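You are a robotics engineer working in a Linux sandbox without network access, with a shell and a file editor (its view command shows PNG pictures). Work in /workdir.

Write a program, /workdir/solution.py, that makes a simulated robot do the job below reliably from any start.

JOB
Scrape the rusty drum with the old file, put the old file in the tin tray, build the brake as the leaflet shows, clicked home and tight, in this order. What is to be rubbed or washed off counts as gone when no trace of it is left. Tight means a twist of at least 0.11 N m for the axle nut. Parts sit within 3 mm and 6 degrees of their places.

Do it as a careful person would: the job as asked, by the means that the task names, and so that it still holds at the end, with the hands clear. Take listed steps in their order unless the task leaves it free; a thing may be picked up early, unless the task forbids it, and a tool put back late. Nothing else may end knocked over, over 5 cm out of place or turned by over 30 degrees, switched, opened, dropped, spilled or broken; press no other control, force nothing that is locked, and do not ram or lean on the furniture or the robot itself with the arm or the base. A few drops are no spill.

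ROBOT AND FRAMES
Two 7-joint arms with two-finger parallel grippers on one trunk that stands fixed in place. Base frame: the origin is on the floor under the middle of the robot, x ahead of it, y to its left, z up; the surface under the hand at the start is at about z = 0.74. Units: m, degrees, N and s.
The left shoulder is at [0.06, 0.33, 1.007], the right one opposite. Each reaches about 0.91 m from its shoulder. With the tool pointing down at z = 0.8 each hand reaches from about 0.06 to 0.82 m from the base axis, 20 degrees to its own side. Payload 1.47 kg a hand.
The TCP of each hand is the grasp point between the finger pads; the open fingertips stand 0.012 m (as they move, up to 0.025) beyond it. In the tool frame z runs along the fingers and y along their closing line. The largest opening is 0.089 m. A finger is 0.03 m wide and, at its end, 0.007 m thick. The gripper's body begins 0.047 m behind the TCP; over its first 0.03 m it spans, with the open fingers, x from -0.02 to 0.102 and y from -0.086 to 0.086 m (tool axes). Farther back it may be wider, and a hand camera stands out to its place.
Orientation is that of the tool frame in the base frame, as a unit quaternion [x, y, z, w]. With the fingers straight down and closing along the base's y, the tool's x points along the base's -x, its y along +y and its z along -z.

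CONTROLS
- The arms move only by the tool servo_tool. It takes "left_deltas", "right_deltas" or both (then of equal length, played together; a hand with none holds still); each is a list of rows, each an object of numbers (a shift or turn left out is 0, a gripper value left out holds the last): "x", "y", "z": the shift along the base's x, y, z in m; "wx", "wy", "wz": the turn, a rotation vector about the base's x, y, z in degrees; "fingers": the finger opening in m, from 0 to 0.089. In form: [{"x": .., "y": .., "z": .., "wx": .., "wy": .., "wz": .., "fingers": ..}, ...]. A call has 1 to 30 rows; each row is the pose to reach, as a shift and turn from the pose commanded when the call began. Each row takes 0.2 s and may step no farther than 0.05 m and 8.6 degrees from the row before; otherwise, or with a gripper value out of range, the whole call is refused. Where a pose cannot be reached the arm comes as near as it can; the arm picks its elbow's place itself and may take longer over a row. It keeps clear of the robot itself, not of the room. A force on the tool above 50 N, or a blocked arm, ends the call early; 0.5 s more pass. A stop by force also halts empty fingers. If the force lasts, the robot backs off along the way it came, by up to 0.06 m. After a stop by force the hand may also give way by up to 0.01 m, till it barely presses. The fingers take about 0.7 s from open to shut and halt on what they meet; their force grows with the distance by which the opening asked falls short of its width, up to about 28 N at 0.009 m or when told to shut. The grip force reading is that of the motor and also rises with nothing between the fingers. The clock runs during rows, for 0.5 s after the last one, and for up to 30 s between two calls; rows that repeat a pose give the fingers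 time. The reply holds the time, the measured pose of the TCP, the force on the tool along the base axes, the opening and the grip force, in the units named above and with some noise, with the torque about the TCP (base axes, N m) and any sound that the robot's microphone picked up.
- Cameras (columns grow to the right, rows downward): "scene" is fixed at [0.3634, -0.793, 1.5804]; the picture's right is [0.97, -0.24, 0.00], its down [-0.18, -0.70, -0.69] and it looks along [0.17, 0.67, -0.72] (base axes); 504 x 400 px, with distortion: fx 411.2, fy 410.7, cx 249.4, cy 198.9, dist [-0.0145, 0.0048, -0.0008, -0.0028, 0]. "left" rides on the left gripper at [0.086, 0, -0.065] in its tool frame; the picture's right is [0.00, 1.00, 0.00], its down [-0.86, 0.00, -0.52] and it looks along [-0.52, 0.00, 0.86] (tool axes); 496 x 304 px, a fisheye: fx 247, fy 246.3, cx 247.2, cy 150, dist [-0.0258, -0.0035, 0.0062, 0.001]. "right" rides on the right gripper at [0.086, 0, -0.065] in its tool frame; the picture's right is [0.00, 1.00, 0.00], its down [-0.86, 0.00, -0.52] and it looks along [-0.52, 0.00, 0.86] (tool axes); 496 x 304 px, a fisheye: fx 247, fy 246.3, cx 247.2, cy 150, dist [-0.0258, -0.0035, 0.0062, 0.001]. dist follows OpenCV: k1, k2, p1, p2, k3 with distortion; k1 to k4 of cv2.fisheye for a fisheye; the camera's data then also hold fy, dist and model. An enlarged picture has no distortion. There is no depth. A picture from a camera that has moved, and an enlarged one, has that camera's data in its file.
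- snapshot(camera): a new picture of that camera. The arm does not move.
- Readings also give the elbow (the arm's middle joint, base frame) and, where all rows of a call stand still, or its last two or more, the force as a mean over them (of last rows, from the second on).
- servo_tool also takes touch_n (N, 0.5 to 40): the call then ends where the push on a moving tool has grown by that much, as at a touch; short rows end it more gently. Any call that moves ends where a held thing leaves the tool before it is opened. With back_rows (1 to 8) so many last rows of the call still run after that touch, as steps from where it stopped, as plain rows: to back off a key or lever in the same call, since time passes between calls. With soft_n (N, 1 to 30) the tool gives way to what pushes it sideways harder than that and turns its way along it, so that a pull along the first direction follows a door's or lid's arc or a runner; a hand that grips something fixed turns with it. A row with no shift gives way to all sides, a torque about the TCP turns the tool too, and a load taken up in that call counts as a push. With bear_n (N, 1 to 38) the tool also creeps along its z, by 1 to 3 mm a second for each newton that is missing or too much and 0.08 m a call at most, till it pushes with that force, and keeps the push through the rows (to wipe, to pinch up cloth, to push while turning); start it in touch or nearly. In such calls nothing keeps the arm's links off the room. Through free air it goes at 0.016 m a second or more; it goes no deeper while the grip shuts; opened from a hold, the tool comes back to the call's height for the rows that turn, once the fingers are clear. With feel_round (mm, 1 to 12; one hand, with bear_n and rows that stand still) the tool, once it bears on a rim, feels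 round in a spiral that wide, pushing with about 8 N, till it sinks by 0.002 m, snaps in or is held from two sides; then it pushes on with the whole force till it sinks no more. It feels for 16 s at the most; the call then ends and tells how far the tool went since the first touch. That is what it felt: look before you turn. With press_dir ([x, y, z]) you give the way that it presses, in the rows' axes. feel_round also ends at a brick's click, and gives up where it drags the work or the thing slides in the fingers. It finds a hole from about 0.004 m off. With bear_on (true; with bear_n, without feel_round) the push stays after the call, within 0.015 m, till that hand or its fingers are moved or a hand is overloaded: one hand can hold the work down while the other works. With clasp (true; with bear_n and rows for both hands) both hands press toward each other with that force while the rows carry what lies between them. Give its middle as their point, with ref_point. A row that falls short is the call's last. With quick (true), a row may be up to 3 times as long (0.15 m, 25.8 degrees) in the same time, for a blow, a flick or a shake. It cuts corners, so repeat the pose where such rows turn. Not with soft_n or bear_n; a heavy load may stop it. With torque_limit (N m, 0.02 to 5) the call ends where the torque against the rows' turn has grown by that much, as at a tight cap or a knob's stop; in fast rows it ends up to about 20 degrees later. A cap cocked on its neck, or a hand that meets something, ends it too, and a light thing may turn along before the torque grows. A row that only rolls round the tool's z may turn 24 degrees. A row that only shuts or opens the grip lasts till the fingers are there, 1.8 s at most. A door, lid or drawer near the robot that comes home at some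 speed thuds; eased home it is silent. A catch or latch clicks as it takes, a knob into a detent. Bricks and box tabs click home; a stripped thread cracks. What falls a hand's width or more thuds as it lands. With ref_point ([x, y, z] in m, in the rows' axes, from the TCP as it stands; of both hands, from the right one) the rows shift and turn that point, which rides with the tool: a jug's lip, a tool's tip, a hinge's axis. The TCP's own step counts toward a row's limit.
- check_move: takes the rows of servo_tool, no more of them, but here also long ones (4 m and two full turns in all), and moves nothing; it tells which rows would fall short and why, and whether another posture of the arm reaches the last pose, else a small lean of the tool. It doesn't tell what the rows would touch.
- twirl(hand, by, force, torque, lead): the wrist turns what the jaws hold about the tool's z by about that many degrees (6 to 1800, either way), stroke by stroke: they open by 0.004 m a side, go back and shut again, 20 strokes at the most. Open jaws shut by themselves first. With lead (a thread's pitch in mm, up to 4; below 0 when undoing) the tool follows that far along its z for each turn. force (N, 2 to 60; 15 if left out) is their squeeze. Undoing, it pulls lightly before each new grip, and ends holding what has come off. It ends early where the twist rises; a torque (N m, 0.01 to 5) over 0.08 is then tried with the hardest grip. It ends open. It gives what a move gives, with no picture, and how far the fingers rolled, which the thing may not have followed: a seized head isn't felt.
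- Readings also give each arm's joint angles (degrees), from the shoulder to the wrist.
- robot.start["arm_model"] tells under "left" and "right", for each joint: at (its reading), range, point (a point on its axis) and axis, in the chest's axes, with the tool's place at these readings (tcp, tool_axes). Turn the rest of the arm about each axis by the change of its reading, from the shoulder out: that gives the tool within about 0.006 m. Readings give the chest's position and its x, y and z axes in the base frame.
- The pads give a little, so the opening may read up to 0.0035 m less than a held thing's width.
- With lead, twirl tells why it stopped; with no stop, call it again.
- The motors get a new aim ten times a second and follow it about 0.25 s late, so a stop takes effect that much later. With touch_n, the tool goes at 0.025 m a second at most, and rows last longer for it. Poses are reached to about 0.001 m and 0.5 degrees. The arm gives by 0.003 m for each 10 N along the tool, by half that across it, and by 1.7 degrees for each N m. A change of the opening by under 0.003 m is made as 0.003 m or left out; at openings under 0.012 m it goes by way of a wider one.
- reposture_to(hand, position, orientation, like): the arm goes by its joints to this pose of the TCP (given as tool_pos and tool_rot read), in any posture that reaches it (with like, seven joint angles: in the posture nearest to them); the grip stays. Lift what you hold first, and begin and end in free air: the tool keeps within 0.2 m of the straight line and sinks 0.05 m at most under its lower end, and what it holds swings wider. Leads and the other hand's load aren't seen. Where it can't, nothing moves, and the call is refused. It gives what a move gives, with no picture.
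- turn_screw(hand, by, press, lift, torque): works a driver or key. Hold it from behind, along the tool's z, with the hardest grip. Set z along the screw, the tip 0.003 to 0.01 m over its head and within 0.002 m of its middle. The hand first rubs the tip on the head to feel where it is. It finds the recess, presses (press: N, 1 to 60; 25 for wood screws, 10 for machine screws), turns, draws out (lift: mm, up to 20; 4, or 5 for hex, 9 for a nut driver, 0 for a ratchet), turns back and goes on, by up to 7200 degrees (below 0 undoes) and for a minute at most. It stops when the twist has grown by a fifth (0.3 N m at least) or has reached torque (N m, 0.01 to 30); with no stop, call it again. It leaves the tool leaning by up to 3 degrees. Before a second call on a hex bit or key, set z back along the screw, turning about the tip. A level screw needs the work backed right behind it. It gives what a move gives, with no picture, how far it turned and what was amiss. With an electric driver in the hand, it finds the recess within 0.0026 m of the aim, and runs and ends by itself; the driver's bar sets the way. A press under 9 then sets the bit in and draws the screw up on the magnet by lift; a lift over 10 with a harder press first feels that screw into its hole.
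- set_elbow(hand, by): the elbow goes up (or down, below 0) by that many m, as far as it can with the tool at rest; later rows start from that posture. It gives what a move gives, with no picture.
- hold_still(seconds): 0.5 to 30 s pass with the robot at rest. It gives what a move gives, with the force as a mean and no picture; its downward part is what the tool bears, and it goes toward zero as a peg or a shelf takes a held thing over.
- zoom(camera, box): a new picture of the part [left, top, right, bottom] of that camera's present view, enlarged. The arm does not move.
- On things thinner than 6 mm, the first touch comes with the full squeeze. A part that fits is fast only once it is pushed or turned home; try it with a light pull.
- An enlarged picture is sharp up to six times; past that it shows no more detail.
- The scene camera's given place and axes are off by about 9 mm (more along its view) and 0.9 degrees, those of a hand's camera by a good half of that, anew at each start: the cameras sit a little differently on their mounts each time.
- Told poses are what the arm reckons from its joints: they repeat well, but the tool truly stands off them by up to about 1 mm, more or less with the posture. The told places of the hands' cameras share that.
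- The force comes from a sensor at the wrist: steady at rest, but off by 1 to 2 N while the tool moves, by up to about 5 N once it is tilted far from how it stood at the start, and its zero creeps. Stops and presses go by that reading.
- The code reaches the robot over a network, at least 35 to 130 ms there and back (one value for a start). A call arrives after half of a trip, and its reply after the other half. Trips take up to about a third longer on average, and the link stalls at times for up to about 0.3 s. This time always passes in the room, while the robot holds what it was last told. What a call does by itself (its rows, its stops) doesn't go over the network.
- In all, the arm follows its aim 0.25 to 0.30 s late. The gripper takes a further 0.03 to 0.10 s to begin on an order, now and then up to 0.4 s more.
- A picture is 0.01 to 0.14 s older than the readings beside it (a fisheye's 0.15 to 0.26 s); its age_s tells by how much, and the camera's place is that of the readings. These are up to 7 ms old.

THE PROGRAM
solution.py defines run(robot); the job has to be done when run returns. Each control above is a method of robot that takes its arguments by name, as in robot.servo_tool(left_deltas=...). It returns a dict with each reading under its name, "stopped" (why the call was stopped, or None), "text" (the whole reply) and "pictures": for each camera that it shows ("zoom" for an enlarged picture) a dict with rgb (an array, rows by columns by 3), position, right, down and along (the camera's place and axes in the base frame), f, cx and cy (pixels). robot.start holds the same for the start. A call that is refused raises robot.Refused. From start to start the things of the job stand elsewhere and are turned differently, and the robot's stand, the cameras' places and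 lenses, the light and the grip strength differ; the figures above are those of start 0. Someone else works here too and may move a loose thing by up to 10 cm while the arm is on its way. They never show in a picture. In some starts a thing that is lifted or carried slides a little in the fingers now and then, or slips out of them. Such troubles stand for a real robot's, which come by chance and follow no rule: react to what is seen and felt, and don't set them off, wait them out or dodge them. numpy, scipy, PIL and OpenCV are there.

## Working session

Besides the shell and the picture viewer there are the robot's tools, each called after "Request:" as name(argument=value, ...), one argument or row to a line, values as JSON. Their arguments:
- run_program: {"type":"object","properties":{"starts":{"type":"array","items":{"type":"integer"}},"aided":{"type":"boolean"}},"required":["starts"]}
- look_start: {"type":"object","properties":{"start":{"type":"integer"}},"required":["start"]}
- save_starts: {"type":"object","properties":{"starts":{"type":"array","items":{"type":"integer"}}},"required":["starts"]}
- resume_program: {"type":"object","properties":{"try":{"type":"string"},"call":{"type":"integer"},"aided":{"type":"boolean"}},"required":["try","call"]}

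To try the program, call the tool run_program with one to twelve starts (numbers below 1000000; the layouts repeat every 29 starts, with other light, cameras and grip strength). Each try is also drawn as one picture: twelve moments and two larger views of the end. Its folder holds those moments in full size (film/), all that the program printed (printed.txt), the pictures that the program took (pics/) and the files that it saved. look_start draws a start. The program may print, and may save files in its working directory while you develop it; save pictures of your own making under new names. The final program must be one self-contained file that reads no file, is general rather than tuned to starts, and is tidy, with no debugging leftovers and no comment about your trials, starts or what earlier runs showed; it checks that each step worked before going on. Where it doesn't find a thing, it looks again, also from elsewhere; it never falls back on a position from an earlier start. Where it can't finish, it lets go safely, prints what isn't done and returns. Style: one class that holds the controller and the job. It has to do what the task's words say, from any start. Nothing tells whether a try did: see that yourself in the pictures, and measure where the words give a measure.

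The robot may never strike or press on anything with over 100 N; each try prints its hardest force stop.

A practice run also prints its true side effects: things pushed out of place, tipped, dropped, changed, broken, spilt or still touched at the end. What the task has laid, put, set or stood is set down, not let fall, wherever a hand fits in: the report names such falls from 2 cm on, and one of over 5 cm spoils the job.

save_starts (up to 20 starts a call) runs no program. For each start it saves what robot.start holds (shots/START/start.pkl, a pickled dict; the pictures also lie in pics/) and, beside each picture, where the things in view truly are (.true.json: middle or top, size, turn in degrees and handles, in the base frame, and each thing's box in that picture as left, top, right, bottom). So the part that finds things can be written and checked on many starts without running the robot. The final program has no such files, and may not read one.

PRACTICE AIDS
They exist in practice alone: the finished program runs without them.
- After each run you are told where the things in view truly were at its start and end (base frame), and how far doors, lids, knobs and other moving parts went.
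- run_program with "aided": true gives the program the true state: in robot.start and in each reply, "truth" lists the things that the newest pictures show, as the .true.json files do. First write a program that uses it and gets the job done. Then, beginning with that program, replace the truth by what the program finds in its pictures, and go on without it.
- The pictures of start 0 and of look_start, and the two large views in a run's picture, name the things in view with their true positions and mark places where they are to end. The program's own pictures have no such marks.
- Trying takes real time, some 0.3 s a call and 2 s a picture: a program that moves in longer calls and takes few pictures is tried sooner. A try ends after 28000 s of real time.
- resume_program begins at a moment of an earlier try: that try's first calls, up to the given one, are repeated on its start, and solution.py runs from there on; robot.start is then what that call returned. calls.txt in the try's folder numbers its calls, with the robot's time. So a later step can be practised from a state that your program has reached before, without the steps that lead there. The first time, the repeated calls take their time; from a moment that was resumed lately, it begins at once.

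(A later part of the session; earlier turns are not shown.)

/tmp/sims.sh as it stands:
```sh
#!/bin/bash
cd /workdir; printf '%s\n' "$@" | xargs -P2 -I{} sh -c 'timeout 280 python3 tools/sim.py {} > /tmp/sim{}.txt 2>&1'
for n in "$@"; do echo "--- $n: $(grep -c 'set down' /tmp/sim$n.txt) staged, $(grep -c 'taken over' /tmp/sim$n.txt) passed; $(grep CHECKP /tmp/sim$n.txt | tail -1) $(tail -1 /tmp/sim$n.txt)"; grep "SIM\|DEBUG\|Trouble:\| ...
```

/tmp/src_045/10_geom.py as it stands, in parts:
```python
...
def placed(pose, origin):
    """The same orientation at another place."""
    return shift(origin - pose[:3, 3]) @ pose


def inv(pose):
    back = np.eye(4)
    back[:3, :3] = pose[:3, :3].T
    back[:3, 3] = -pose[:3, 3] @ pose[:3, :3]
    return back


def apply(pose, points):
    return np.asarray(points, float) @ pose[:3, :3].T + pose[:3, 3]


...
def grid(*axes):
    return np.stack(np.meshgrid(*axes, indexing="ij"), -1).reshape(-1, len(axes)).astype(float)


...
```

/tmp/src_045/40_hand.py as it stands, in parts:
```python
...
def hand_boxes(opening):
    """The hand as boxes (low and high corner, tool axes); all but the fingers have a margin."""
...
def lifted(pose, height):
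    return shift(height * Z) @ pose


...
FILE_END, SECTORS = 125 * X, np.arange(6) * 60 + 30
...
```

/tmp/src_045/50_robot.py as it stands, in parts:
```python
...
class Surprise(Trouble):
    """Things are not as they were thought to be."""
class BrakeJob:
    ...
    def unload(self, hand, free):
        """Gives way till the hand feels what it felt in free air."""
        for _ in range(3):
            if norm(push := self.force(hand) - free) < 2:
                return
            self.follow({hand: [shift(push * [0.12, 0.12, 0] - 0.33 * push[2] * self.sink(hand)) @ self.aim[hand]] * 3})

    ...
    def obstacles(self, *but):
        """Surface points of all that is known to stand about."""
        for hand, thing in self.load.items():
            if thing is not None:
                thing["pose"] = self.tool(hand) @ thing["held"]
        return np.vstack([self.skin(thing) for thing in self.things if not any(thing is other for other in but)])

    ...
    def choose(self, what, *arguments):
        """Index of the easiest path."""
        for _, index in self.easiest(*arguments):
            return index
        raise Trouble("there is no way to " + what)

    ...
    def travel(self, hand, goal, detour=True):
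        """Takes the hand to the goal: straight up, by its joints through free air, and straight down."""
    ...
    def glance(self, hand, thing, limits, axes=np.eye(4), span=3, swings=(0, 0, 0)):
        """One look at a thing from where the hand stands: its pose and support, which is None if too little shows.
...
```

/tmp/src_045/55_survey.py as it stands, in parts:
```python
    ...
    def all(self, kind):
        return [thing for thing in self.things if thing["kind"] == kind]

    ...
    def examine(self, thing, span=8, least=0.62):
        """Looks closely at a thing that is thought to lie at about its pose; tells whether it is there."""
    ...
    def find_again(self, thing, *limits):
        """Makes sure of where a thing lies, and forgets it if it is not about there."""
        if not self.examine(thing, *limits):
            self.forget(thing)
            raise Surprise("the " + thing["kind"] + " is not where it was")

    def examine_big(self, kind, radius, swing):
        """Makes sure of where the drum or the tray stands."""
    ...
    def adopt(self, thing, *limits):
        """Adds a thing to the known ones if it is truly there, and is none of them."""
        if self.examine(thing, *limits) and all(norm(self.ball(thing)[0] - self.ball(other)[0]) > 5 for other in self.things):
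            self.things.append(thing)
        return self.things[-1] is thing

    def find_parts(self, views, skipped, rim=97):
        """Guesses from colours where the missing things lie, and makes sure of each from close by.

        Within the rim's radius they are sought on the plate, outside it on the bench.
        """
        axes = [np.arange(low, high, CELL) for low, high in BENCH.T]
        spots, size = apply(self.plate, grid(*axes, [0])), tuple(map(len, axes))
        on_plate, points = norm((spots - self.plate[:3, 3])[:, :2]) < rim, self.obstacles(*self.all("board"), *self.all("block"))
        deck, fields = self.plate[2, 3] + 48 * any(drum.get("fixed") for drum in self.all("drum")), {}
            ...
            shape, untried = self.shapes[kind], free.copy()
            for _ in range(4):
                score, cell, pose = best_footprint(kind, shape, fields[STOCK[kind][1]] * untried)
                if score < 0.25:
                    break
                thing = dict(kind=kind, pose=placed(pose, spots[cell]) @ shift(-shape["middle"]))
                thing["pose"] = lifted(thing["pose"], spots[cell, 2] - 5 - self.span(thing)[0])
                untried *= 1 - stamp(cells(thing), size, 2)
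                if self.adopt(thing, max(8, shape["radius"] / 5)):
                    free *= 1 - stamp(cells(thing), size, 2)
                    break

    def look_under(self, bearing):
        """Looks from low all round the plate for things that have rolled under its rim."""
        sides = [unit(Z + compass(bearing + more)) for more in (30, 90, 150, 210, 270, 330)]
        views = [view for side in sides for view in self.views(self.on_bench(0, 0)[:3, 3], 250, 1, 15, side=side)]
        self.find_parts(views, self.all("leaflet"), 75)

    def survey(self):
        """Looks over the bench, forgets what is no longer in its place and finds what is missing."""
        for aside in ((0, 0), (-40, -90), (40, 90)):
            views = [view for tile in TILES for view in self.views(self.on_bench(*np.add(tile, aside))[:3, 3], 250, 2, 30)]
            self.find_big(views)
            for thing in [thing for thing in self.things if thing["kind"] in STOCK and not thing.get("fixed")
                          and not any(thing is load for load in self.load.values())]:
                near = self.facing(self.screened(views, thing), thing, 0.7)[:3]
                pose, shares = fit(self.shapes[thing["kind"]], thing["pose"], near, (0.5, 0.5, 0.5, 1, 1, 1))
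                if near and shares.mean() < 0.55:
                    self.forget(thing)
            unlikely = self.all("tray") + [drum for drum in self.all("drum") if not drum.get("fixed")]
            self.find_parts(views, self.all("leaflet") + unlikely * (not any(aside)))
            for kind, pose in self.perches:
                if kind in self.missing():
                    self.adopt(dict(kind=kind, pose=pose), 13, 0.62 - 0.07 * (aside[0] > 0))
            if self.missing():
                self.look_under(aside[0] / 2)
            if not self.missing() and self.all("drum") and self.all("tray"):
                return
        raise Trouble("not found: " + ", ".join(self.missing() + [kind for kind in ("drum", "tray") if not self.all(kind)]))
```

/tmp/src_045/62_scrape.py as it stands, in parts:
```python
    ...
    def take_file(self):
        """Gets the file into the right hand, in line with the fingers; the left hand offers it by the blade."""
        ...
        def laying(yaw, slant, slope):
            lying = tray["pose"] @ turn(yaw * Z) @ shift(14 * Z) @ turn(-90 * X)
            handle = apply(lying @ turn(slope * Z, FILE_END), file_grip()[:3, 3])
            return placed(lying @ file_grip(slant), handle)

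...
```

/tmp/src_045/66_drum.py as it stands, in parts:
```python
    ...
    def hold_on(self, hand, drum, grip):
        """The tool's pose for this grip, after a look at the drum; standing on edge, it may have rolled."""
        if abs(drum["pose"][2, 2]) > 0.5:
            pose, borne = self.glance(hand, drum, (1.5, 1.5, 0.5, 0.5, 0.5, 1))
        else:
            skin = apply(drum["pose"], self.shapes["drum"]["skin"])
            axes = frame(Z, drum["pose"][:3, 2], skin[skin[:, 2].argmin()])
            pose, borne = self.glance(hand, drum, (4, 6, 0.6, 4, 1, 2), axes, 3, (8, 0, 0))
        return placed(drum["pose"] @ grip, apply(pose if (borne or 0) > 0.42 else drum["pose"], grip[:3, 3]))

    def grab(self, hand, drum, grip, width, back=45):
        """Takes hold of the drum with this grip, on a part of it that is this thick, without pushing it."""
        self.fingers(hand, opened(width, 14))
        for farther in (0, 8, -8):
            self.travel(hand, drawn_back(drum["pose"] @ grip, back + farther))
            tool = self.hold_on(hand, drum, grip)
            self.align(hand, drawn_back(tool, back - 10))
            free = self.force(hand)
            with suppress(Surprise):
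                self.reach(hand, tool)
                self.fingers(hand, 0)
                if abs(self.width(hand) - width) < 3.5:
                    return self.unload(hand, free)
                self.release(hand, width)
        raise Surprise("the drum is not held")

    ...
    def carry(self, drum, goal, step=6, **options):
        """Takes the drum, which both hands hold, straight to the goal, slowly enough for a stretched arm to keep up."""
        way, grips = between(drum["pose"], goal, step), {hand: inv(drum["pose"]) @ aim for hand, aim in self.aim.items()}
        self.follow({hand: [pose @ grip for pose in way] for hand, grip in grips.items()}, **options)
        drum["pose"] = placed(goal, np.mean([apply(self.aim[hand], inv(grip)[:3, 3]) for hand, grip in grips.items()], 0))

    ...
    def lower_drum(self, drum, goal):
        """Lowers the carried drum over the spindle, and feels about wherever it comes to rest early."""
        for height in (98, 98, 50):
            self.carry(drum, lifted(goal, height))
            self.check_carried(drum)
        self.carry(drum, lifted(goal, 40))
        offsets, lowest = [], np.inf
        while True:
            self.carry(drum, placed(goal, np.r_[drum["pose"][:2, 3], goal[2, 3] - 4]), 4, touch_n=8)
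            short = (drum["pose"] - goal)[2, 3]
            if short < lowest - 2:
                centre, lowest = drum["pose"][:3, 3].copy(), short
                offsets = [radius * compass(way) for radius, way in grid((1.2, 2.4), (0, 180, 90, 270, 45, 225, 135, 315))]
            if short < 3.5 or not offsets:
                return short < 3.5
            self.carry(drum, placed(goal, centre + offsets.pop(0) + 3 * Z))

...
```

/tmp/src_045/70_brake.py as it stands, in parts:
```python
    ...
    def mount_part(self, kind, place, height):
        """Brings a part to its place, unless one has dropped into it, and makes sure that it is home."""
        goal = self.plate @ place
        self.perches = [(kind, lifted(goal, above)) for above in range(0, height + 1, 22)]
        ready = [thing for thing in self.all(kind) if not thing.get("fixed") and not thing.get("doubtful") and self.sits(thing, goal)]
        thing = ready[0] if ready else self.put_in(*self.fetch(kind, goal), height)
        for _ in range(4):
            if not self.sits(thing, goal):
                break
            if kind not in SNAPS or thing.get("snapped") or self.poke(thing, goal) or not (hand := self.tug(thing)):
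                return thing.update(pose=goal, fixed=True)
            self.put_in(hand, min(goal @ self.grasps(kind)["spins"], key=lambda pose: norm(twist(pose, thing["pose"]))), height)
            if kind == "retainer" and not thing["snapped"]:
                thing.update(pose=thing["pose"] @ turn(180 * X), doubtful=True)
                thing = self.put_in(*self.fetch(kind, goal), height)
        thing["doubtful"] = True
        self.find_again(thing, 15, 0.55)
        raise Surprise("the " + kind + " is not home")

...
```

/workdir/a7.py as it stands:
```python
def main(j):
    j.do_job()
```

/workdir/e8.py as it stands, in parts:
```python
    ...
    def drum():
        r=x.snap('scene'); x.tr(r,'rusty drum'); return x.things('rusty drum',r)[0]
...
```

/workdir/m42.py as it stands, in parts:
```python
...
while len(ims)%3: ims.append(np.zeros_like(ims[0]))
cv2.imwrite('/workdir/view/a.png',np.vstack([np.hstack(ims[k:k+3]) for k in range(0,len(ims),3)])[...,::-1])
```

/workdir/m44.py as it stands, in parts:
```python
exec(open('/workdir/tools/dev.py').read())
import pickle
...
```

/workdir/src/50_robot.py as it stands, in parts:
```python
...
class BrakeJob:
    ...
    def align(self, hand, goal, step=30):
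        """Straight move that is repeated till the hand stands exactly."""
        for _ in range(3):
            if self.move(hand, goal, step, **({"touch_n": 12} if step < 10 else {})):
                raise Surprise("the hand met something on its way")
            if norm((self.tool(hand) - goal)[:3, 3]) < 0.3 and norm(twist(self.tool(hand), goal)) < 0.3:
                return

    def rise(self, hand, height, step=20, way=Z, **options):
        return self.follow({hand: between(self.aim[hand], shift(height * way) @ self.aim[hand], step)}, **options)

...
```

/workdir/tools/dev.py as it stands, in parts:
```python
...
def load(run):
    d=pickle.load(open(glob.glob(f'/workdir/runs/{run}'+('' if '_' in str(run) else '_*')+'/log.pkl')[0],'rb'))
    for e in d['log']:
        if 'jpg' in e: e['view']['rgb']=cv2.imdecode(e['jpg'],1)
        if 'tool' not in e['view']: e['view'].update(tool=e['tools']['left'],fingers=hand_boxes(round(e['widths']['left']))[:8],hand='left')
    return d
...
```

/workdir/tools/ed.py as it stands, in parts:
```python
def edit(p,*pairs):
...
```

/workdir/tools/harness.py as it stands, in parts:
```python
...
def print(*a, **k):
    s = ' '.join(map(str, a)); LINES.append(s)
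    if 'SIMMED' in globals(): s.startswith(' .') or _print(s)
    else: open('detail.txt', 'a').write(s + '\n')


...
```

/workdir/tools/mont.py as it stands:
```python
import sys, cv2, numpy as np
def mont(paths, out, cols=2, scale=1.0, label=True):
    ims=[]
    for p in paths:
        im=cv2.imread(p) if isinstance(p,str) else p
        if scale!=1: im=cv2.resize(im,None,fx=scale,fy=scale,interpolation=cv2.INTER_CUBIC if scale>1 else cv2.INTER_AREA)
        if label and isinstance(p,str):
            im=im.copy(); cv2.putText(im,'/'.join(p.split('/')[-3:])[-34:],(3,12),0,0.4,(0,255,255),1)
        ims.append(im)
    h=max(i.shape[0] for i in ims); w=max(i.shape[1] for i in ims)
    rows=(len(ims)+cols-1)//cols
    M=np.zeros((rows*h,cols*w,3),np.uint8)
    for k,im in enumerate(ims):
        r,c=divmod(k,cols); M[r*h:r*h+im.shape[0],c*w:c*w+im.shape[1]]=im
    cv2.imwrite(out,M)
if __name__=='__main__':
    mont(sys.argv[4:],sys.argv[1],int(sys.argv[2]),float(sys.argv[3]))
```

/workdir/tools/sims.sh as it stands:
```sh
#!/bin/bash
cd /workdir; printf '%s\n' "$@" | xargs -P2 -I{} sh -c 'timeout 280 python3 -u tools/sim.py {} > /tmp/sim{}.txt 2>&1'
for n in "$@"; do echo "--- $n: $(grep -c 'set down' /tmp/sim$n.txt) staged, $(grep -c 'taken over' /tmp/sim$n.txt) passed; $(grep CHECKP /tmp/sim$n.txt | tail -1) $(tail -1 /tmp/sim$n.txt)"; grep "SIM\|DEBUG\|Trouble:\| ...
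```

```bash
cd /workdir; grep -v '^ \.\|posture off\|examine' runs/045_start0/detail.txt | sed -n '/CHECKPOINT [0-9]*mount_drum/,/CHECKPOINT [0-9]*bearing/p' | cut -c1-150 | awk 'NR<26 || NR%4==0' | head -70; cat src/62_scrape.py | sed -n 22,122p
```

```text
== CHECKPOINT 15mount_drum call 1187 t1956
   [174] drum [   8.8 -407.1  -60.2] yaw 92.3
   [176] glance drum [ 0.4 -0.2 -0.4] [-0.2 -0.   0.2] q 0.75
#1207 t1985 grabbed right off [ 0.  -0.   0.2] [ 0.   0.  -0.1] F [ 0.4 -0.2 -0.8] w 50.0
   [177] drum [  -4.2 -214.3  -60.2] yaw 89.9
   [179] glance drum [ 0.1  0.2 -0.1] [-0.1  0.2 -0.1] q 0.77
#1233 t2023 grabbed right off [-0.6 -0.4  0.2] [-0.  -0.3 -0.1] F [ 0.7 -1.6 -1.2] w 9.2
   [180] glance drum [ 0.2 -0.1  0.2] [ 0.1 -0.  -0.1] q 0.66
#1244 t2038 grabbed left off [ 0.4 -0.1 -0.5] [0.2 0.4 0.1] F [1.8 0.  0.1] w 9.2
   carried [  -4.2 -214.3  -45.2] lag [-0.4  0.7 -2.2] [-1.3  0.5 -1. ] F [  1.5  -1.3 -11.6] [ -0.4   0.1 -12.8] w 9.2 9.2
   carried [  -4.2 -214.3  114.8] lag [-0.   0.2 -1.1] [-0.7 -0.5  0.2] F [  1.3   0.1 -12.3] [  0.2  -1.3 -12.1] w 9.2 9.2
   carried [  0.   0. 115.] lag [-0.8 -0.3  0. ] [-0.3 -0.3 -0.3] F [  0.9   1.6 -12.8] [  0.4  -3.3 -11. ] w 9.2 9.2
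   carried [  0.   0. 101.] lag [-1.   0.2  0.3] [-0.9 -0.1  0.4] F [  0.3   1.4 -12.5] [  0.7  -2.6 -11.6] w 9.2 9.2
   [181] glance drum [-0.9  0.6  0.1] [ 0.6  0.1 -0.4] q 0.68
   [182] glance drum [-0.7  0.7  0.3] [ 0.1  0.2 -0. ] q 0.69
   carried [  0.   0. 101.] lag [-0.4  0.5  0.6] [-0.7  0.1  0.4] F [  2.    0.8 -12.6] [  0.2  -2.8 -11.2] w 9.2 9.2
   [183] glance drum [ 0.2 -0.1 -0.2] [ 0.2 -0.1  0.4] q 0.7
   [184] glance drum [ 0.4 -0.1 -0.2] [-0.1  0.   0.2] q 0.69
   carried [ 0.  0. 53.] lag [-0.5  0.6  0.8] [-0.4  0.   0.4] F [  0.    1.7 -11.7] [  1.3  -2.8 -12.2] w 9.2 9.2
   [185] glance drum [0.7 1.  2.2] [ 0.7 -0.4  0.5] q 0.61
   [186] glance drum [0.2 0.2 0.5] [-0.2  0.   0.4] q 0.7
   carried [ 0.  0. 43.] lag [-0.8  0.2  0.7] [-0.5 -0.3  0.4] F [  0.9   1.3 -11.7] [  0.4  -1.9 -12.1] w 9.2 9.2
   carried [-0.2  0.4  9. ] lag [0. 0. 0.] [0. 0. 0.] F [ 0.8  2.  -9.4] [ 0.6 -1.9 -9.6] w 9.2 9.2
   carried [ 1.   0.4 12. ] lag [-0.6 -0.2 -1.9] [-1.  -0.3 -1.7] F [  0.4   1.7 -12.3] [  1.5  -1.4 -13.2] w 9.2 9.2
   carried [0.3 0.2 8.8] lag [0. 0. 0.] [0. 0. 0.] F [-0.7  1.7 -9.9] [  0.4  -2.  -10.3] w 9.2 9.2
   carried [-0.2  1.6 12. ] lag [ 0.1 -0.7 -2.8] [-0.3 -1.  -2.6] F [  3.9  -0.7 -13.6] [  2.9  -2.5 -13.4] w 9.2 9.2
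   carried [ 0.6  1.2 12. ] lag [-0.4 -1.  -2.6] [-0.8 -0.8 -2.3] F [  0.2   1.8 -12.4] [  0.7  -2.3 -12.8] w 9.2 9.2
   carried [-1.1  1.2 12. ] lag [ 0.3 -0.7 -1.8] [ 0.5 -0.8 -1.6] F [  4.   -0.4 -12.8] [  4.3   0.2 -14. ] w 9.2 9.2
   carried [ 2.2  0.4 12. ] lag [-1.2 -0.3 -2.9] [-1.4 -0.2 -3. ] F [ -0.2   2.7 -11.7] [ -0.2  -0.5 -13.9] w 9.2 9.2
   carried [-0.2  2.8 12. ] lag [-0.1 -1.8 -2.7] [-0.3 -1.8 -2.4] F [  3.3  -0.6 -13.7] [  3.2  -3.2 -12.8] w 9.2 9.2
   carried [ 1.5  2.1 12. ] lag [-0.7 -1.3 -2.2] [-0.9 -1.3 -2.1] F [  0.3   0.9 -11.9] [  0.7  -2.1 -13. ] w 9.2 9.2
   carried [-1.9  2.1 12. ] lag [ 0.7 -1.6 -2.4] [ 0.8 -1.7 -2.2] F [  5.8  -1.5 -14.4] [  6.4   0.5 -13.5] w 9.2 9.2
   carried [  0.   0. 115.] lag [-0.5 -0.4 -1.6] [-0.5 -1.  -1.6] F [  0.2   0.9 -12.4] [  0.9  -2.2 -12.7] w 9.2 9.2
   carried [  -4.8 -215.4  -60.6] lag [ 0.5 -0.   3. ] [0.7 0.2 3.1] F [-1.7  2.5 -5.6] [-1.5 -2.9 -5.6] w 9.2 9.2
   [201] glance drum [ 0.2  0.1 -0.3] [ 0.   0.1 -0.1] q 0.72
#1396 t2246 grabbed right off [-0.1 -0.7  1.1] [-0.  -0.   0.3] F [ 1.6 -0.9 -1.2] w 9.2
   carried [  -0.3 -211.8  114.8] lag [-0.6 -0.4 -0.8] [-0.9 -0.5 -3.2] F [ 0.1 -0.8 -8.2] [  0.7  -0.1 -16.7] w 9.7 9.7
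   [207] glance drum [-0.2 -0.6 -8.3] [-0.7 -0.1  0.3] q 0.46
   carried [ 0.  0. 53.] lag [0.3 0.6 0.5] [-0.9  0.6 -2.5] F [ 1.8 -0.3 -6. ] [  1.1   3.4 -17.5] w 9.2 9.7
   carried [-0.5 -0.1  5.1] lag [0. 0. 0.] [0. 0. 0.] F [ 2.3 -0.8 -4.4] [  2.7   3.5 -14.7] w 9.2 9.7
        if norm(apply(file["held"], FILE_END) - apply(inv(file_grip()), FILE_END)) > 30 or abs(file["held"][0, 1]) < 0.9:
            for hand, takes in ("right", by_blade), ("left", by_handle):
                _, _, take, pose = self.passing("file", hand, [(0, inv(file["held"]))], takes)
                if pose is None:
                    raise Trouble("there is no way to grip the file anew")
                self.hand_over(hand, take[1], pose)
        return file

    def scrape_sector(self, drum, azimuth, count):
        """Rubs the file's end to and fro over one sector of the drum's floor.

        The file stands upright and moves along the fingers' closing line, so that it cannot swing in them.
        """
        hand, file, floor = "right", self.take_file(), apply(drum["pose"], 41.5 * Z)
        across = compass(heading(floor - self.arm[hand]["shoulder"]) - 90)

        def holding(yaw, lean, side=0, radius=57, height=0):
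            upright = turn(lean * across) @ downward(azimuth + side + yaw)
            upright = upright @ turn(np.degrees(np.arcsin(file["held"][0, 0])) * -Y)
            return placed(upright, floor + radius * compass(azimuth + side) + height * Z) @ shift(-apply(file["held"], FILE_END))

        ways = grid((0, 180), np.arange(0, 13, 1.5))
        paths = [[holding(*way, height=60), *(holding(*way, side, 77) for side in (-42, 0, 42))] for way in ways]
        way = ways[self.choose("reach into the drum", hand, paths, ways[:, 1], hand_boxes(24), self.obstacles(file), 20)]
        self.travel(hand, holding(*way, height=72))
        self.check_load(hand)
        pose, borne = self.glance(hand, drum, (1, 1, 0.1, 0.01, 0.01, 0.1))
        if borne is not None and borne < 0.45:
            raise Surprise("the drum is not where it was")
        drum["pose"], floor = pose, apply(pose, 41.5 * Z)
        self.align(hand, holding(*way, height=50))
        free = self.force(hand)
        self.move(hand, holding(*way, height=-14), touch_n=2)
        self.press(hand, 12)
        eye, end = self.mount[hand][:3, 3], apply(file["held"], FILE_END)
        sunk = (floor - apply(self.tool(hand), end))[2]
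        if abs(sunk) > 14:
            self.rise(hand, 70)
            raise Surprise("the file does not reach the drum's floor")
        file["held"] = shift(-sunk * (end - eye) / (end - eye)[2]) @ file["held"]
        track = [holding(*way, *point) for point in strokes(38.5 + 0.55 * way[1], 76.5, count)]
        for first in range(0, len(track), 28):
            sunk = (apply(self.aim[hand] @ file["held"], FILE_END) - floor)[2]
            if sunk < -12:
                break
            ahead = [lifted(pose, sunk) for pose in track[first:first + 28]]
            self.follow({hand: between(self.aim[hand], ahead[0]) + ahead[1:]}, bear_n=12, press_dir=[0, 0, -1])
            self.check_hold(hand)
        self.unload(hand, free)
        self.rise(hand, 15)
        self.move(hand, holding(*way, height=72))

    def rusty_sectors(self, drum):
        """The sectors of the drum's floor that still show rust."""
        views = self.screened(self.views(apply(drum["pose"], 41.5 * Z), 95, 3, 22, "right"), drum)
        azimuths = rust_left(self.shapes["drum"], drum["pose"], views)
        return [sector for sector in SECTORS if (np.abs(wrap(azimuths - sector)) < 1 + 180 / len(SECTORS)).any()]

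    def scrape_drum(self):
        drum = self.examine_big("drum", 115, 0) if self.load["right"] else self.stand_drum()
        for _ in range(4):
            while self.rusty:
                self.scrape_sector(drum, self.rusty[0], 20)
                self.rusty.pop(0)
            self.rusty = self.rusty_sectors(drum)
            if not self.rusty:
                return
        print("There may be a trace of rust left.")

    def stow_file(self):
        """Stands the file's end in the tray and lowers the handle; the file swings in the fingers till it lies."""
        hand, file = "right", self.take_file()
        tray = self.examine_big("tray", 170, 6)

        def laying(yaw, slant, slope):
            lying = tray["pose"] @ turn(yaw * Z) @ shift(14 * Z) @ turn(-90 * X)
            handle = apply(lying @ turn(slope * Z, FILE_END), file_grip()[:3, 3])
            return placed(lying @ file_grip(slant), handle)

        ways = grid((0, 180), (38, 46, 54))
        paths = [[laying(*way, 5.5), lifted(laying(*way, way[1]), 30)] for way in ways]
        yaw, slant = ways[self.choose("reach the tray", hand, paths, ways[:, 1] / 8, hand_boxes(34), self.obstacles(file))]
        self.travel(hand, lifted(laying(yaw, slant, slant), 45))
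        self.check_load(hand)
        slid = apply(inv(file["held"]), np.zeros(3))[0] - file_grip()[0, 3]
        path = [tray["pose"] @ turn(yaw * Z) @ shift(slid, 0, 0) @ inv(tray["pose"] @ turn(yaw * Z)) @ laying(yaw, slant, slope)
                for slope in spaced(2, slant, 4)[::-1]]
        self.move(hand, lifted(path[0], 25))
        for _ in range(4):
            if ahead := [pose for pose in path if pose[2, 3] < self.tool(hand)[2, 3] - 7]:
                self.follow({hand: between(self.aim[hand], ahead[0]) + ahead[1:]}, touch_n=9)
        if (self.tool(hand) - path[-1])[2, 3] > 14:
            self.rise(hand, 150)
            raise Surprise("the file does not go into the tray")
        self.let_go(hand, 10)
        self.rise(hand, 60)
        file["pose"] = tray["pose"] @ turn(yaw * Z) @ shift(16 * Z)
        if not self.examine(file, 12) or (np.abs(apply(inv(tray["pose"]) @ file["pose"], [FILE_END, -FILE_END])) > (148, 43, 26)).any():
            self.forget(file)
            raise Surprise("the file does not lie in the tray")
        file["fixed"] = tray["fixed"] = True
```

```bash
cd /workdir; for s in 0 1 2 7 12 13 17 19; do echo "--- $s"; grep -v '^ \.' runs/045_start$s/detail.txt | grep "carried" | tail -2 | cut -c1-130; done; echo; grep -v '^ \.\|posture off' runs/045_start0/detail.txt | sed -n '/CHECKPOINT [0-9]*cap/,$p' | cut -c1-120 | head -40; echo; grep -v '^ \.\|posture off' runs/045_start7/detail.txt | grep -i "tray\|CHECKP\|Looking" | cut -c1-110 | head -14;  grep -v '^ \.\|posture off\|examine' runs/045_start19/detail.txt | grep -B12 -A3 "not held" | cut -c1-150
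```

```text
--- 0
   carried [-0.5 -0.1  5.1] lag [0. 0. 0.] [0. 0. 0.] F [ 2.3 -0.8 -4.4] [  2.7   3.5 -14.7] w 9.2 9.7
   carried [-0.5 -0.1  2.1] lag [-0.1 -0.   3.1] [0.3 0.  2.9] F [ 2.4 -1.   0.2] [ -0.3   2.8 -10.5] w 9.2 9.7
--- 1
   carried [-0.  0. -1.] lag [-0.2  0.6  4.7] [ 1.5 -0.3  3.3] F [-1.8  6.2 -8.8] [-0.8 -4.2 -7.2] w 9.3 9.3
   carried [-0.  0. -4.] lag [0.  0.6 7.7] [ 1.3 -0.3  6.2] F [-4.7  6.9 -4.2] [-1.3 -4.5 -4. ] w 9.3 9.3
--- 2
   carried [ 0.  0. -1.] lag [-0.1  0.   3.3] [ 0.7 -0.3  3.3] F [-2.7  1.2 -7.2] [-0.8 -2.4 -7.8] w 9.3 9.3
   carried [ 0.  0. -4.] lag [0.  0.  6.3] [ 0.5 -0.3  6.2] F [-4.6  2.4 -1.1] [ 0.8 -2.7  1.2] w 9.3 9.3
--- 7
   carried [ 0. -0. -1.] lag [0.1 1.4 2.3] [-0.2  0.6  2.5] F [ 0.   3.5 -6.9] [-0.1 -2.2 -9.6] w 9.4 9.4
   carried [ 0. -0. -4.] lag [0.2 1.4 5.3] [-0.1  0.6  5.5] F [-2.4  4.3 -1. ] [-1.7 -2.6 -5.6] w 9.4 9.4
--- 12
   carried [-0.7  1.   6.4] lag [0. 0. 0.] [0. 0. 0.] F [ 2.2 -0.7 -9.1] [ 2.5 -1.5 -9.3] w 9.4 9.4
   carried [-0.7  1.   3.4] lag [0.5 0.3 2.6] [0.2 0.3 3.2] F [ 1.3  1.3 -4.1] [ 2.6 -4.6 -4.9] w 9.4 9.4
--- 13
   carried [-0.  0. -1.] lag [-0.4  0.8  3.8] [ 0.5 -0.8  2.8] F [-1.3  2.4 -7.9] [ 0.3 -0.1 -6.3] w 9.4 9.4
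   carried [-0.  0. -4.] lag [-0.3  0.8  6.7] [ 0.4 -0.8  5.7] F [-3.   3.  -3.5] [-0.8 -0.9 -0.2] w 9.4 9.4
--- 17
   carried [0.2 0.4 6.4] lag [0. 0. 0.] [0. 0. 0.] F [  1.1   1.6 -10.7] [  1.8  -0.1 -10.1] w 9.2 9.2
   carried [0.2 0.4 3.4] lag [-0.2 -0.   2.9] [-0.1  0.1  2.9] F [ 1.7  0.4 -6.1] [ 1.5 -0.6 -4. ] w 9.2 9.2
--- 19
   carried [-0.6  0.2  6.4] lag [0. 0. 0.] [0. 0. 0.] F [ -0.5   0.3 -10.7] [ -0.6   0.6 -12.3] w 9.2 9.2
   carried [-0.6  0.2  3.4] lag [ 0.5 -0.4  3. ] [ 0.5 -0.4  2.7] F [-0.1  1.7 -6.7] [-2.3 -0.4 -7.3] w 9.2 9.2

== CHECKPOINT 18cap call 1509 t2550
   [218] glance cap [-0.3 -0.2 -0.1] [0.  0.  0.4] q 0.83
#1518 t2565 picked cap lean 7 left [540.3 195.7 773.3] F [ 0.7  0.3 -0.1] w 52.1
   #1521 repos: heard: thud | stopped (left hand): the held thing left the tool
Looking again: a thing slipped out of the fingers
   [231] examine cap False [528.  179.  760.7] tilt 0
   [233] examine cap False [614.  -61.  884.7] tilt 0
   [235] examine cap False [614.  -61.  906.7] tilt 0
   [243] examine cap False [516.  231.  772.7] tilt 0
   [245] examine cap False [552.  243.  772.7] tilt 0
   [259] examine cap False [530.  195.  760.7] tilt 0
   [261] examine cap False [ 476.  -435.   760.7] tilt 0
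   [263] examine cap False [ 430.  -435.   760.7] tilt 0
   [265] examine cap False [ 444.  -201.   760.7] tilt 0
   [267] examine cap False [614.  -61.  884.7] tilt 0
   [269] examine cap False [614.  -61.  906.7] tilt 0
   [277] examine cap False [530.  239.  772.7] tilt 0
   [291] examine cap False [516.  183.  760.7] tilt 0
   [293] examine cap False [ 468.  -201.   760.7] tilt 0
   [295] examine cap False [ 474.  -433.   760.7] tilt 0
   [297] examine cap False [ 424.  -427.   760.7] tilt 0
   [299] examine cap False [614.  -61.  884.7] tilt 0
   [301] examine cap False [614.  -61.  906.7] tilt 0
   [309] examine cap False [514.  217.  760.7] tilt 0
   [311] examine cap False [ 478.  -203.   760.7] tilt 0
   [313] examine cap False [550.  241.  772.7] tilt 0
Looking again: not found: cap
#1882 t3066 surveyed
   [329] glance cap [-0.9 -1.1  0. ] [ 0.  -0.  -0.1] q 0.59
#1893 t3110 picked cap lean 34 left [530.6 198.3 771.2] F [ 0.3 -0.6 -0.4] w 51.6
   [330] held cap [ 1.  -0.  -1.5] [-0.   1.6 -0. ] q 0.65
   [331] held cap [-1.3 -0.1 -1.6] [-0.   0.4 -0. ] q 0.56
#1913 t3136 set down left [371.5   0.1 897.9] F [ 0.8  0.  -0.2] w 59.9
   [334] glance cap [ 0.2 -0.1 -0.1] [-0.  0. -0.] q 0.87
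#1925 t3161 picked cap lean 41 right [423.5  -3.8 768.9] F [ 1.2 -1.4 -0.2] w 52.1
   [335] held cap [-1.  0. -0.] [ 0.1  0.1 -0.1] q 0.82
#1937 t3179   touch right off [-0.4 -0.5  3.7] [ 0.  -0.  -0.1] F [ 0.5 -1.7 -0.2] w 51.6
#1940 t3185   unloaded right off [ 0.2 -0.1  1.5] [ 0.1 -0.1 -0.2] F [ 0.6 -1.2  0.1] w 51.6
#1941 t3187   press 6 {'upright': np.False_} right off [ 0.1 -0.4  1.4] [ 0.3 -0.2 -0.2] F [ 1.5 -1.   5.2] w 51.6
#1942 t3189   press 14  right off [ 0.2 -0.3  1. ] [ 0.4 -0.4 -0.1] F [ 0.3 -2.4 14.3] w 51.6

== CHECKPOINT 0new call 26 t55
== CHECKPOINT 1scrape_drum call 195 t344
== CHECKPOINT 2stow_file call 443 t909
   [90] tray [-185.6 -282.7  -60. ] yaw 91.4
== CHECKPOINT 3turn_drum call 469 t952
== CHECKPOINT 4cylinder call 531 t1055
Looking again: a thing slipped out of the fingers
== CHECKPOINT 5shoe call 748 t1380
== CHECKPOINT 6shoe call 780 t1430
Looking again: a thing slipped out of the fingers
== CHECKPOINT 7spring call 884 t1584
== CHECKPOINT 8spring call 949 t1707
== CHECKPOINT 9coil call 1018 t1825
== CHECKPOINT 10coil call 1048 t1870
   [75] held file [-0.3  0.2  0.1] [-0.2  0.2  0. ] q 0.74
   [76] held file [ 0.   0.2 -0.8] [-0.2  0.3  0. ] q 0.72
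   [77] glance drum [-0.1  0.4  0. ] [ 0.  0. -0.] q 0.66
#393 t806 scraped 330 [ -9.9   0.4 203.7] 24.1
== CHECKPOINT 2stow_file call 402 t815
   [81] tray [-148.6 -336.3  -60. ] yaw 76.5
   [83] held file [-0.4  0.1 -0.3] [ 0.   0.2 -0.2] q 0.81
== CHECKPOINT 3turn_drum call 427 t852
   [86] drum [  49.4 -243.2   13.2] yaw -1.5
   [88] glance drum [ 0.1 -0.2 -0. ] [ 0.  0. -0.] q 0.24
   [89] glance drum [ 0.4 -0.4 -0.1] [ 0.  -0.  -0.1] q 0.24
   [90] glance drum [ 0.4  0.  -0. ] [-0.   0.  -0.1] q 0.21
Looking again: the drum is not held
#507 t944 surveyed
   [103] drum [ 105.2 -237.8   13. ] yaw -1.2
   [105] glance drum [ 0.3 -0.3  0.3] [-0.1  0.   0.2] q 0.82
```

```bash
cd /workdir; cat > tools/rustview.py <<'EOF'
"rustview.py RUN starts: first and last look at the drum's floor, from the pictures that the program took"
exec(open('/workdir/tools/dev.py').read())
import re,sys
ims=[]
for s in sys.argv[2:]:
    run=f'{sys.argv[1]}_start{s}'; d=load(run); txt=open(f'/workdir/runs/{run}/detail.txt').read()
    i=int(re.findall(r'\[(\d+)\] tray',txt)[0])
    im=cv2.resize(d['log'][i-3]['view']['rgb'],(400,400),interpolation=cv2.INTER_AREA)
    im=np.clip(im*(110/im[100:300,100:300].mean()),0,255).astype(np.uint8)
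    cv2.putText(im,s,(5,25),0,0.9,(255,255,0),2); ims.append(im); print(s,len(re.findall('scraped',txt)),'sectors')
while len(ims)%4: ims.append(0*ims[0])
cv2.imwrite('/workdir/view/a.png',np.vstack([np.hstack(ims[k:k+4]) for k in range(0,len(ims),4)])[...,::-1])
EOF
python3 tools/rustview.py 045 0 1 2 7 12 13 17 19 | paste -sd' '
```

```text
0 6 sectors 1 6 sectors 2 6 sectors 7 6 sectors 12 6 sectors 13 6 sectors 17 6 sectors 19 6 sectors
```

View /workdir/view/a.png

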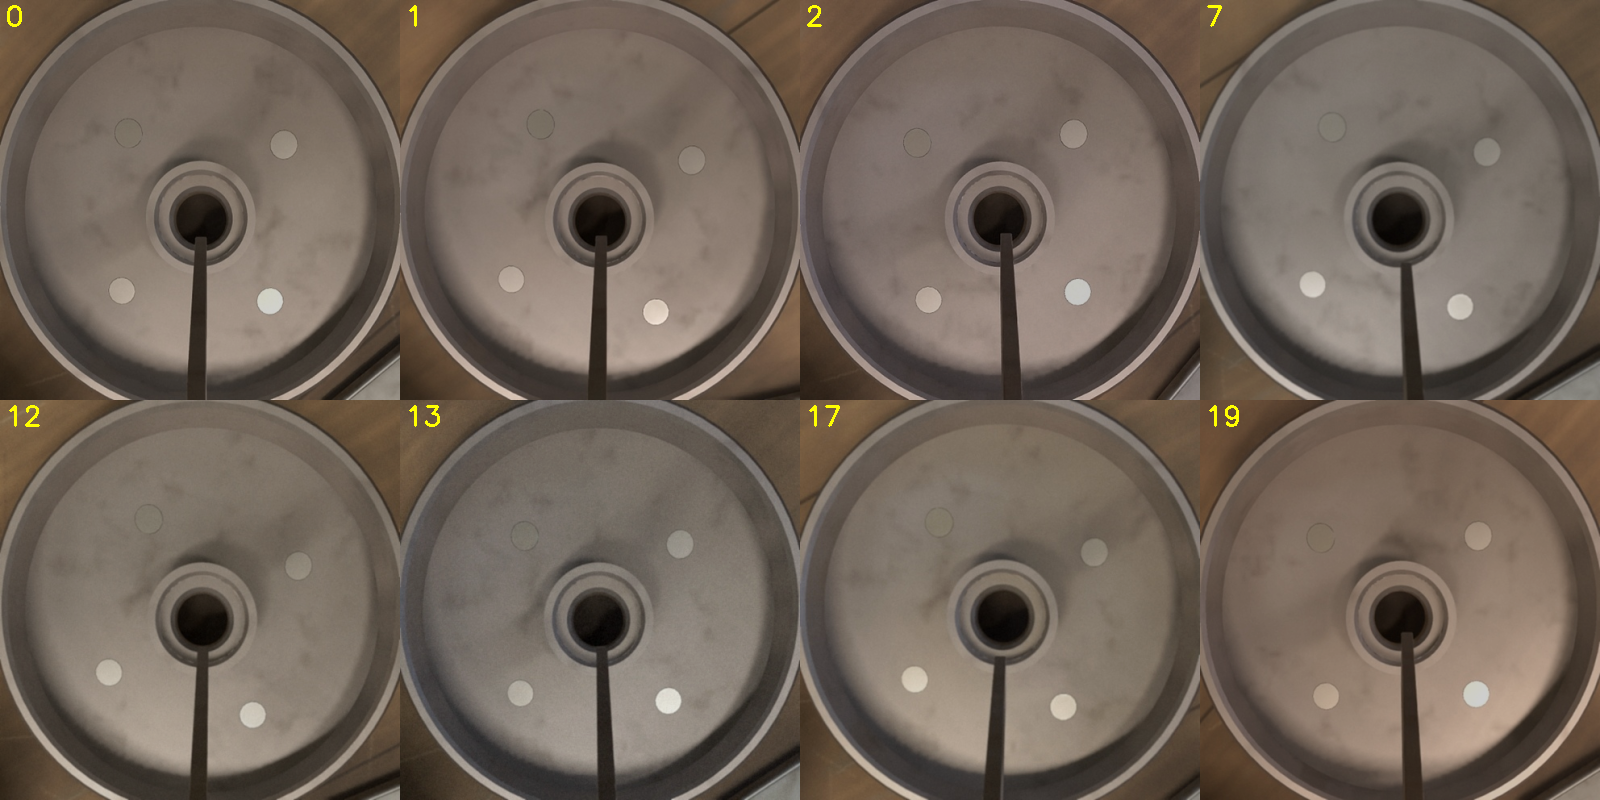

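```bash
cd /workdir; sed -n '/^def rust_left/,/^def \|^# ---/p' src/30_vision.py; cat > m46.py <<'EOF'
exec(open('/workdir/tools/dev.py').read())
import re
rows=[]
for s in ('13','17'):
    run=f'045_start{s}'; d=load(run); txt=open(f'/workdir/runs/{run}/detail.txt').read()
    i=int(re.findall(r'\[(\d+)\] tray',txt)[0]); k=[int(x) for x in re.findall(r'\[(\d+)\] drum',txt) if int(x)<i][-1]
    row=[]
    for n in (k,i-3,i-2,i-1):
        im=cv2.GaussianBlur(cv2.resize(d['log'][n]['view']['rgb'],(400,400),interpolation=cv2.INTER_AREA).astype(np.float32),(0,0),1)
        im=im*(120/np.median(im[100:300,100:300].reshape(-1,3),0)); g=im.mean(2,keepdims=True)
        row.append(np.clip(g+(im-g)*4,0,255).astype(np.uint8))
    rows.append(np.hstack(row))
cv2.imwrite('/workdir/view/a.png',np.vstack(rows)[...,::-1])
EOF
python3 m46.py
```

```text
def rust_left(shape, pose, views):
    """The headings, from the drum's middle, at which its floor is redder than bare iron from all sides."""
    axis = np.arange(-88, 89.0)
    offsets = grid(axis, axis, [0])
    spots, excess = apply(pose, 41.5 * Z) + offsets, np.full(len(offsets), np.inf)
    for view in views:
        colour = np.log(sample(cv2.GaussianBlur(view["rgb"].astype(np.float32), (0, 0), 2), project(view, spots)) + 2)
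        redness = colour[:, 0] - colour[:, 1]
        seen = (np.abs(norm(offsets) - 58) < 28) & in_sight(dict(view, screens=[(shape, pose)]), spots + Z)
        if seen.any():
            excess[seen] = np.minimum(excess[seen], redness[seen] - np.percentile(redness[seen], 30))
    red = (np.isfinite(excess) & (excess > 0.043)).astype(np.uint8).reshape(len(axis), -1)
    return heading(offsets[cv2.erode(red, np.ones((5, 5))).ravel() > 0])
```

View /workdir/view/a.png

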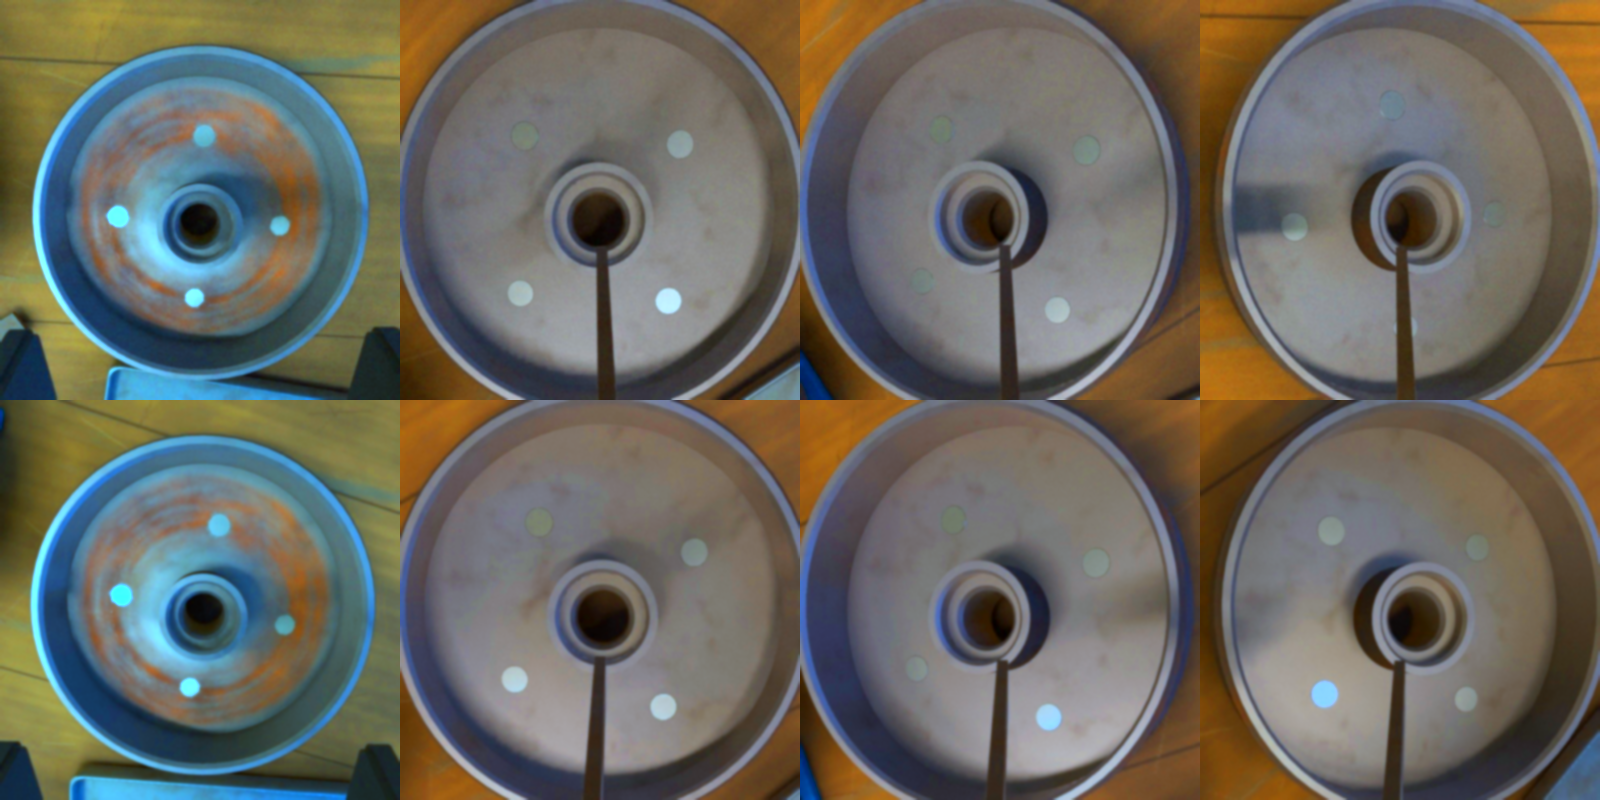

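```bash
cd /workdir; python3 - <<'EOF'
exec(open('/workdir/tools/ed.py').read())
edit('src/66_drum.py',
('''            pose, borne = self.glance(hand, drum, (1.5, 1.5, 0.5, 0.5, 0.5, 1))
        else:
            skin = apply(drum["pose"], self.shapes["drum"]["skin"])
''','''            pose, borne = self.glance(hand, drum, (1.5, 1.5, 0.5, 0.5, 0.5, 1))
            if borne is not None and borne < 0.35:
                raise Surprise("the drum is not where it was")
        else:
            skin = self.skin(drum)
'''),
('''                    return self.unload(hand, free)
''','''                    self.unload(hand, free)
                    return
'''),
('''            self.carry(drum, placed(goal, np.r_[drum["pose"][:2, 3], goal[2, 3] - 4]), 4, touch_n=8)
            short = (drum["pose"] - goal)[2, 3]
''','''            for push in (8, 12):
                self.carry(drum, placed(goal, np.r_[drum["pose"][:2, 3], goal[2, 3] - 4]), 4, touch_n=push)
                short = (drum["pose"] - goal)[2, 3]
                if not 4 < short < 12:
                    break
'''),
('''            if short < 3.5 or not offsets:
                return short < 3.5
''','''            if short < 7 or not offsets:
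                return short < 7
'''))
edit('src/62_scrape.py',
('''    def stow_file(self):
        """Stands the file's end in the tray and lowers the handle; the file swings in the fingers till it lies."""
        hand, file = "right", self.take_file()
        tray = self.examine_big("tray", 170, 6)
''','''    def lay_file(self, tray):
        """Stands the file's end in the tray and lowers the handle; the file swings in the fingers till it lies."""
        hand, file, ways = "right", self.take_file(), grid((0, 180), (38, 46, 54))
'''),
('''        ways = grid((0, 180), (38, 46, 54))
        paths = [[laying(*way, 5.5), lifted(laying(*way, way[1]), 30)] for way in ways]
        yaw, slant = ways[self.choose("reach the tray", hand, paths, ways[:, 1] / 8, hand_boxes(34), self.obstacles(file))]
        self.travel(hand, lifted(laying(yaw, slant, slant), 45))
''','''        for _ in range(3):
            self.examine_big("tray", 170, 6)
            paths = [[laying(*way, 5.5), lifted(laying(*way, way[1]), 30)] for way in ways]
            yaw, slant = ways[self.choose("reach the tray", hand, paths, ways[:, 1] / 8, hand_boxes(34), self.obstacles(file))]
            self.travel(hand, lifted(laying(yaw, slant, slant), 45))
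            if (self.glance(hand, tray, (1, 1, 0.1, 0.01, 0.01, 1))[1] or 0) > 0.45:
                break
'''),
(('''        if not self.examine(file, 12) or''',None),'''        self.find_again(file, 12)
        self.examine_big("tray", 170, 6)

    def stow_file(self):
        """Puts the file in the tray, unless it lies there already."""
        (file,), (tray,) = self.all("file"), self.all("tray")

        def stowed():
            ends = apply(inv(tray["pose"]) @ file["pose"], [FILE_END, -FILE_END])
            return self.load["right"] is None and (np.abs(ends) < (148, 43, 26)).all()

        if not stowed():
            self.lay_file(tray)
        if not stowed():
            raise Surprise("the file does not lie in the tray")
        file["fixed"] = tray["fixed"] = True
'''))
edit('src/55_survey.py',
('def find_parts(self, views, skipped, rim=97):','def find_parts(self, views, skipped, rim, least):'),
('self.adopt(thing, max(8, shape["radius"] / 5)):','self.adopt(thing, max(8, shape["radius"] / 5), least):'),
('def look_under(self, bearing):','def look_under(self, bearing, least):'),
('self.all("leaflet"), 75)','self.all("leaflet"), 75, least)'),
('for aside in ((0, 0), (-40, -90), (40, 90)):','for aside, least in ((0, 0), 0.62), ((-40, -90), 0.62), ((40, 90), 0.55):'),
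('unlikely * (not any(aside)))','unlikely * (not any(aside)), 97, least)'),
('13, 0.62 - 0.07 * (aside[0] > 0))','13, least)'),
('self.look_under(aside[0] / 2)','self.look_under(aside[0] / 2, least)'))
edit('src/70_brake.py',
('''                return thing.update(pose=goal, fixed=True)
''','''                thing.update(pose=goal, fixed=True)
                return
'''))
EOF
sed -n 1,22p src/62_scrape.py; head -c 600 runs/045_start12/calls.txt; echo; tail -c 400 runs/045_start12/calls.txt; ls runs/045_start12/pics | head -4; ls runs/045_start12/pics | wc -l; cat src/00_head.py src/90_run.py; cat tools/build.sh
```

```text
    # ------------------------------------------------------------ scraping

    def take_file(self):
        """Gets the file into the right hand, in line with the fingers; the left hand offers it by the blade."""
        (file,), grasps = self.all("file"), self.grasps("file")
        by_handle = [(0, spin @ file_grip()) for spin in grasps["spins"]]
        by_blade = [(cost, grip) for cost, grip in zip(grasps["cost"], grasps["tool"])
                    if grip[0, 3] > 20 and abs(grip[0, 2]) < 0.1]
        if self.load["right"] is not file:
            for hand, takes in ("left", by_handle), ("right", by_blade):
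                gives = self.ranked("file", self.options(hand, "file", file["pose"], self.obstacles(file), True), 200)
                _, give, take, pose = self.passing("file", hand, gives, takes)
                if pose is not None:
                    break
            else:
                raise Trouble("there is no way to take the file")
            self.take(hand, file, *give[1:])
            self.lift(hand)
            if hand == "left":
                self.hand_over(hand, take[1], pose)
        if norm(apply(file["held"], FILE_END) - apply(inv(file_grip()), FILE_END)) > 30 or abs(file["held"][0, 1]) < 0.9:
1 6.1 s reposture_to
2 8.1 s reposture_to
3 9.9 s reposture_to
4 10.9 s hold_still
5 11.1 s zoom
6 14.7 s reposture_to
7 15.8 s hold_still
8 15.9 s zoom
9 18.3 s reposture_to
10 19.4 s hold_still
11 19.5 s zoom
12 22.5 s reposture_to
13 23.6 s hold_still
14 23.6 s zoom
15 33.0 s reposture_to
16 35.4 s reposture_to
17 38.5 s reposture_to
18 39.6 s hold_still
19 39.6 s zoom
20 44.0 s reposture_to
21 45.0 s hold_still
22 45.1 s zoom
23 47.5 s reposture_to
24 48.6 s hold_still
25 48.7 s zoom
26 54.9 s reposture_to
27 56.0 s hold_still
28 56.0 s zoom
29 66.2 s reposture_to
30 69.0 s reposture_to
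31
42 2239.6 s servo_tool
1243 2240.7 s servo_tool
1244 2241.7 s servo_tool
1245 2242.7 s servo_tool
1246 2243.7 s servo_tool
1247 2244.8 s servo_tool
1248 2245.8 s servo_tool
1249 2247.2 s servo_tool
1250 2249.4 s servo_tool
1251 2251.6 s servo_tool
1252 2252.8 s servo_tool
1253 2254.1 s servo_tool
1254 2255.3 s servo_tool
1255 2256.1 s servo_tool
1256 2257.2 s servo_tool
1257 2259.3 s reposture_to
000_left.json
000_left.png
000_right.json
000_right.png
352
"""Scrape the rusty drum, put the file in the tin tray and build the drum brake.

Lengths are in mm and angles in degrees; a pose is a 4 x 4 matrix.
"""

from contextlib import suppress
from functools import cache, partial
from itertools import islice

import cv2
import numpy as np
from scipy.ndimage import median_filter
from scipy.optimize import least_squares
from scipy.spatial import KDTree
from scipy.spatial.transform import Rotation


def run(robot):
    BrakeJob(robot).do_job()
#!/bin/bash
# build.sh [dev script]: concatenates src into solution.py (with the dev harness if a script is given)
cd /workdir
if [ -n "$1" ]; then cat src/[0-8]*.py tools/harness.py $1 > solution.py; else cat src/[0-9]*.py > solution.py; fi
python3 -m py_compile solution.py && wc -l solution.py
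```

```bash
cd /workdir; tools/build.sh a7.py; timeout 500 tools/sims.sh 3 8
```

```text
2521 solution.py
--- 3: 3 staged, 3 passed; == CHECKPOINT 18cap call 602 t1064 cpu 99
SIM: unreachable right [ 606.3 -566.9  855.7]
--- 8: 3 staged, 3 passed; == CHECKPOINT 18cap call 607 t1074 cpu 106
SIM: unreachable right [ 606.8 -566.   855.7]
```

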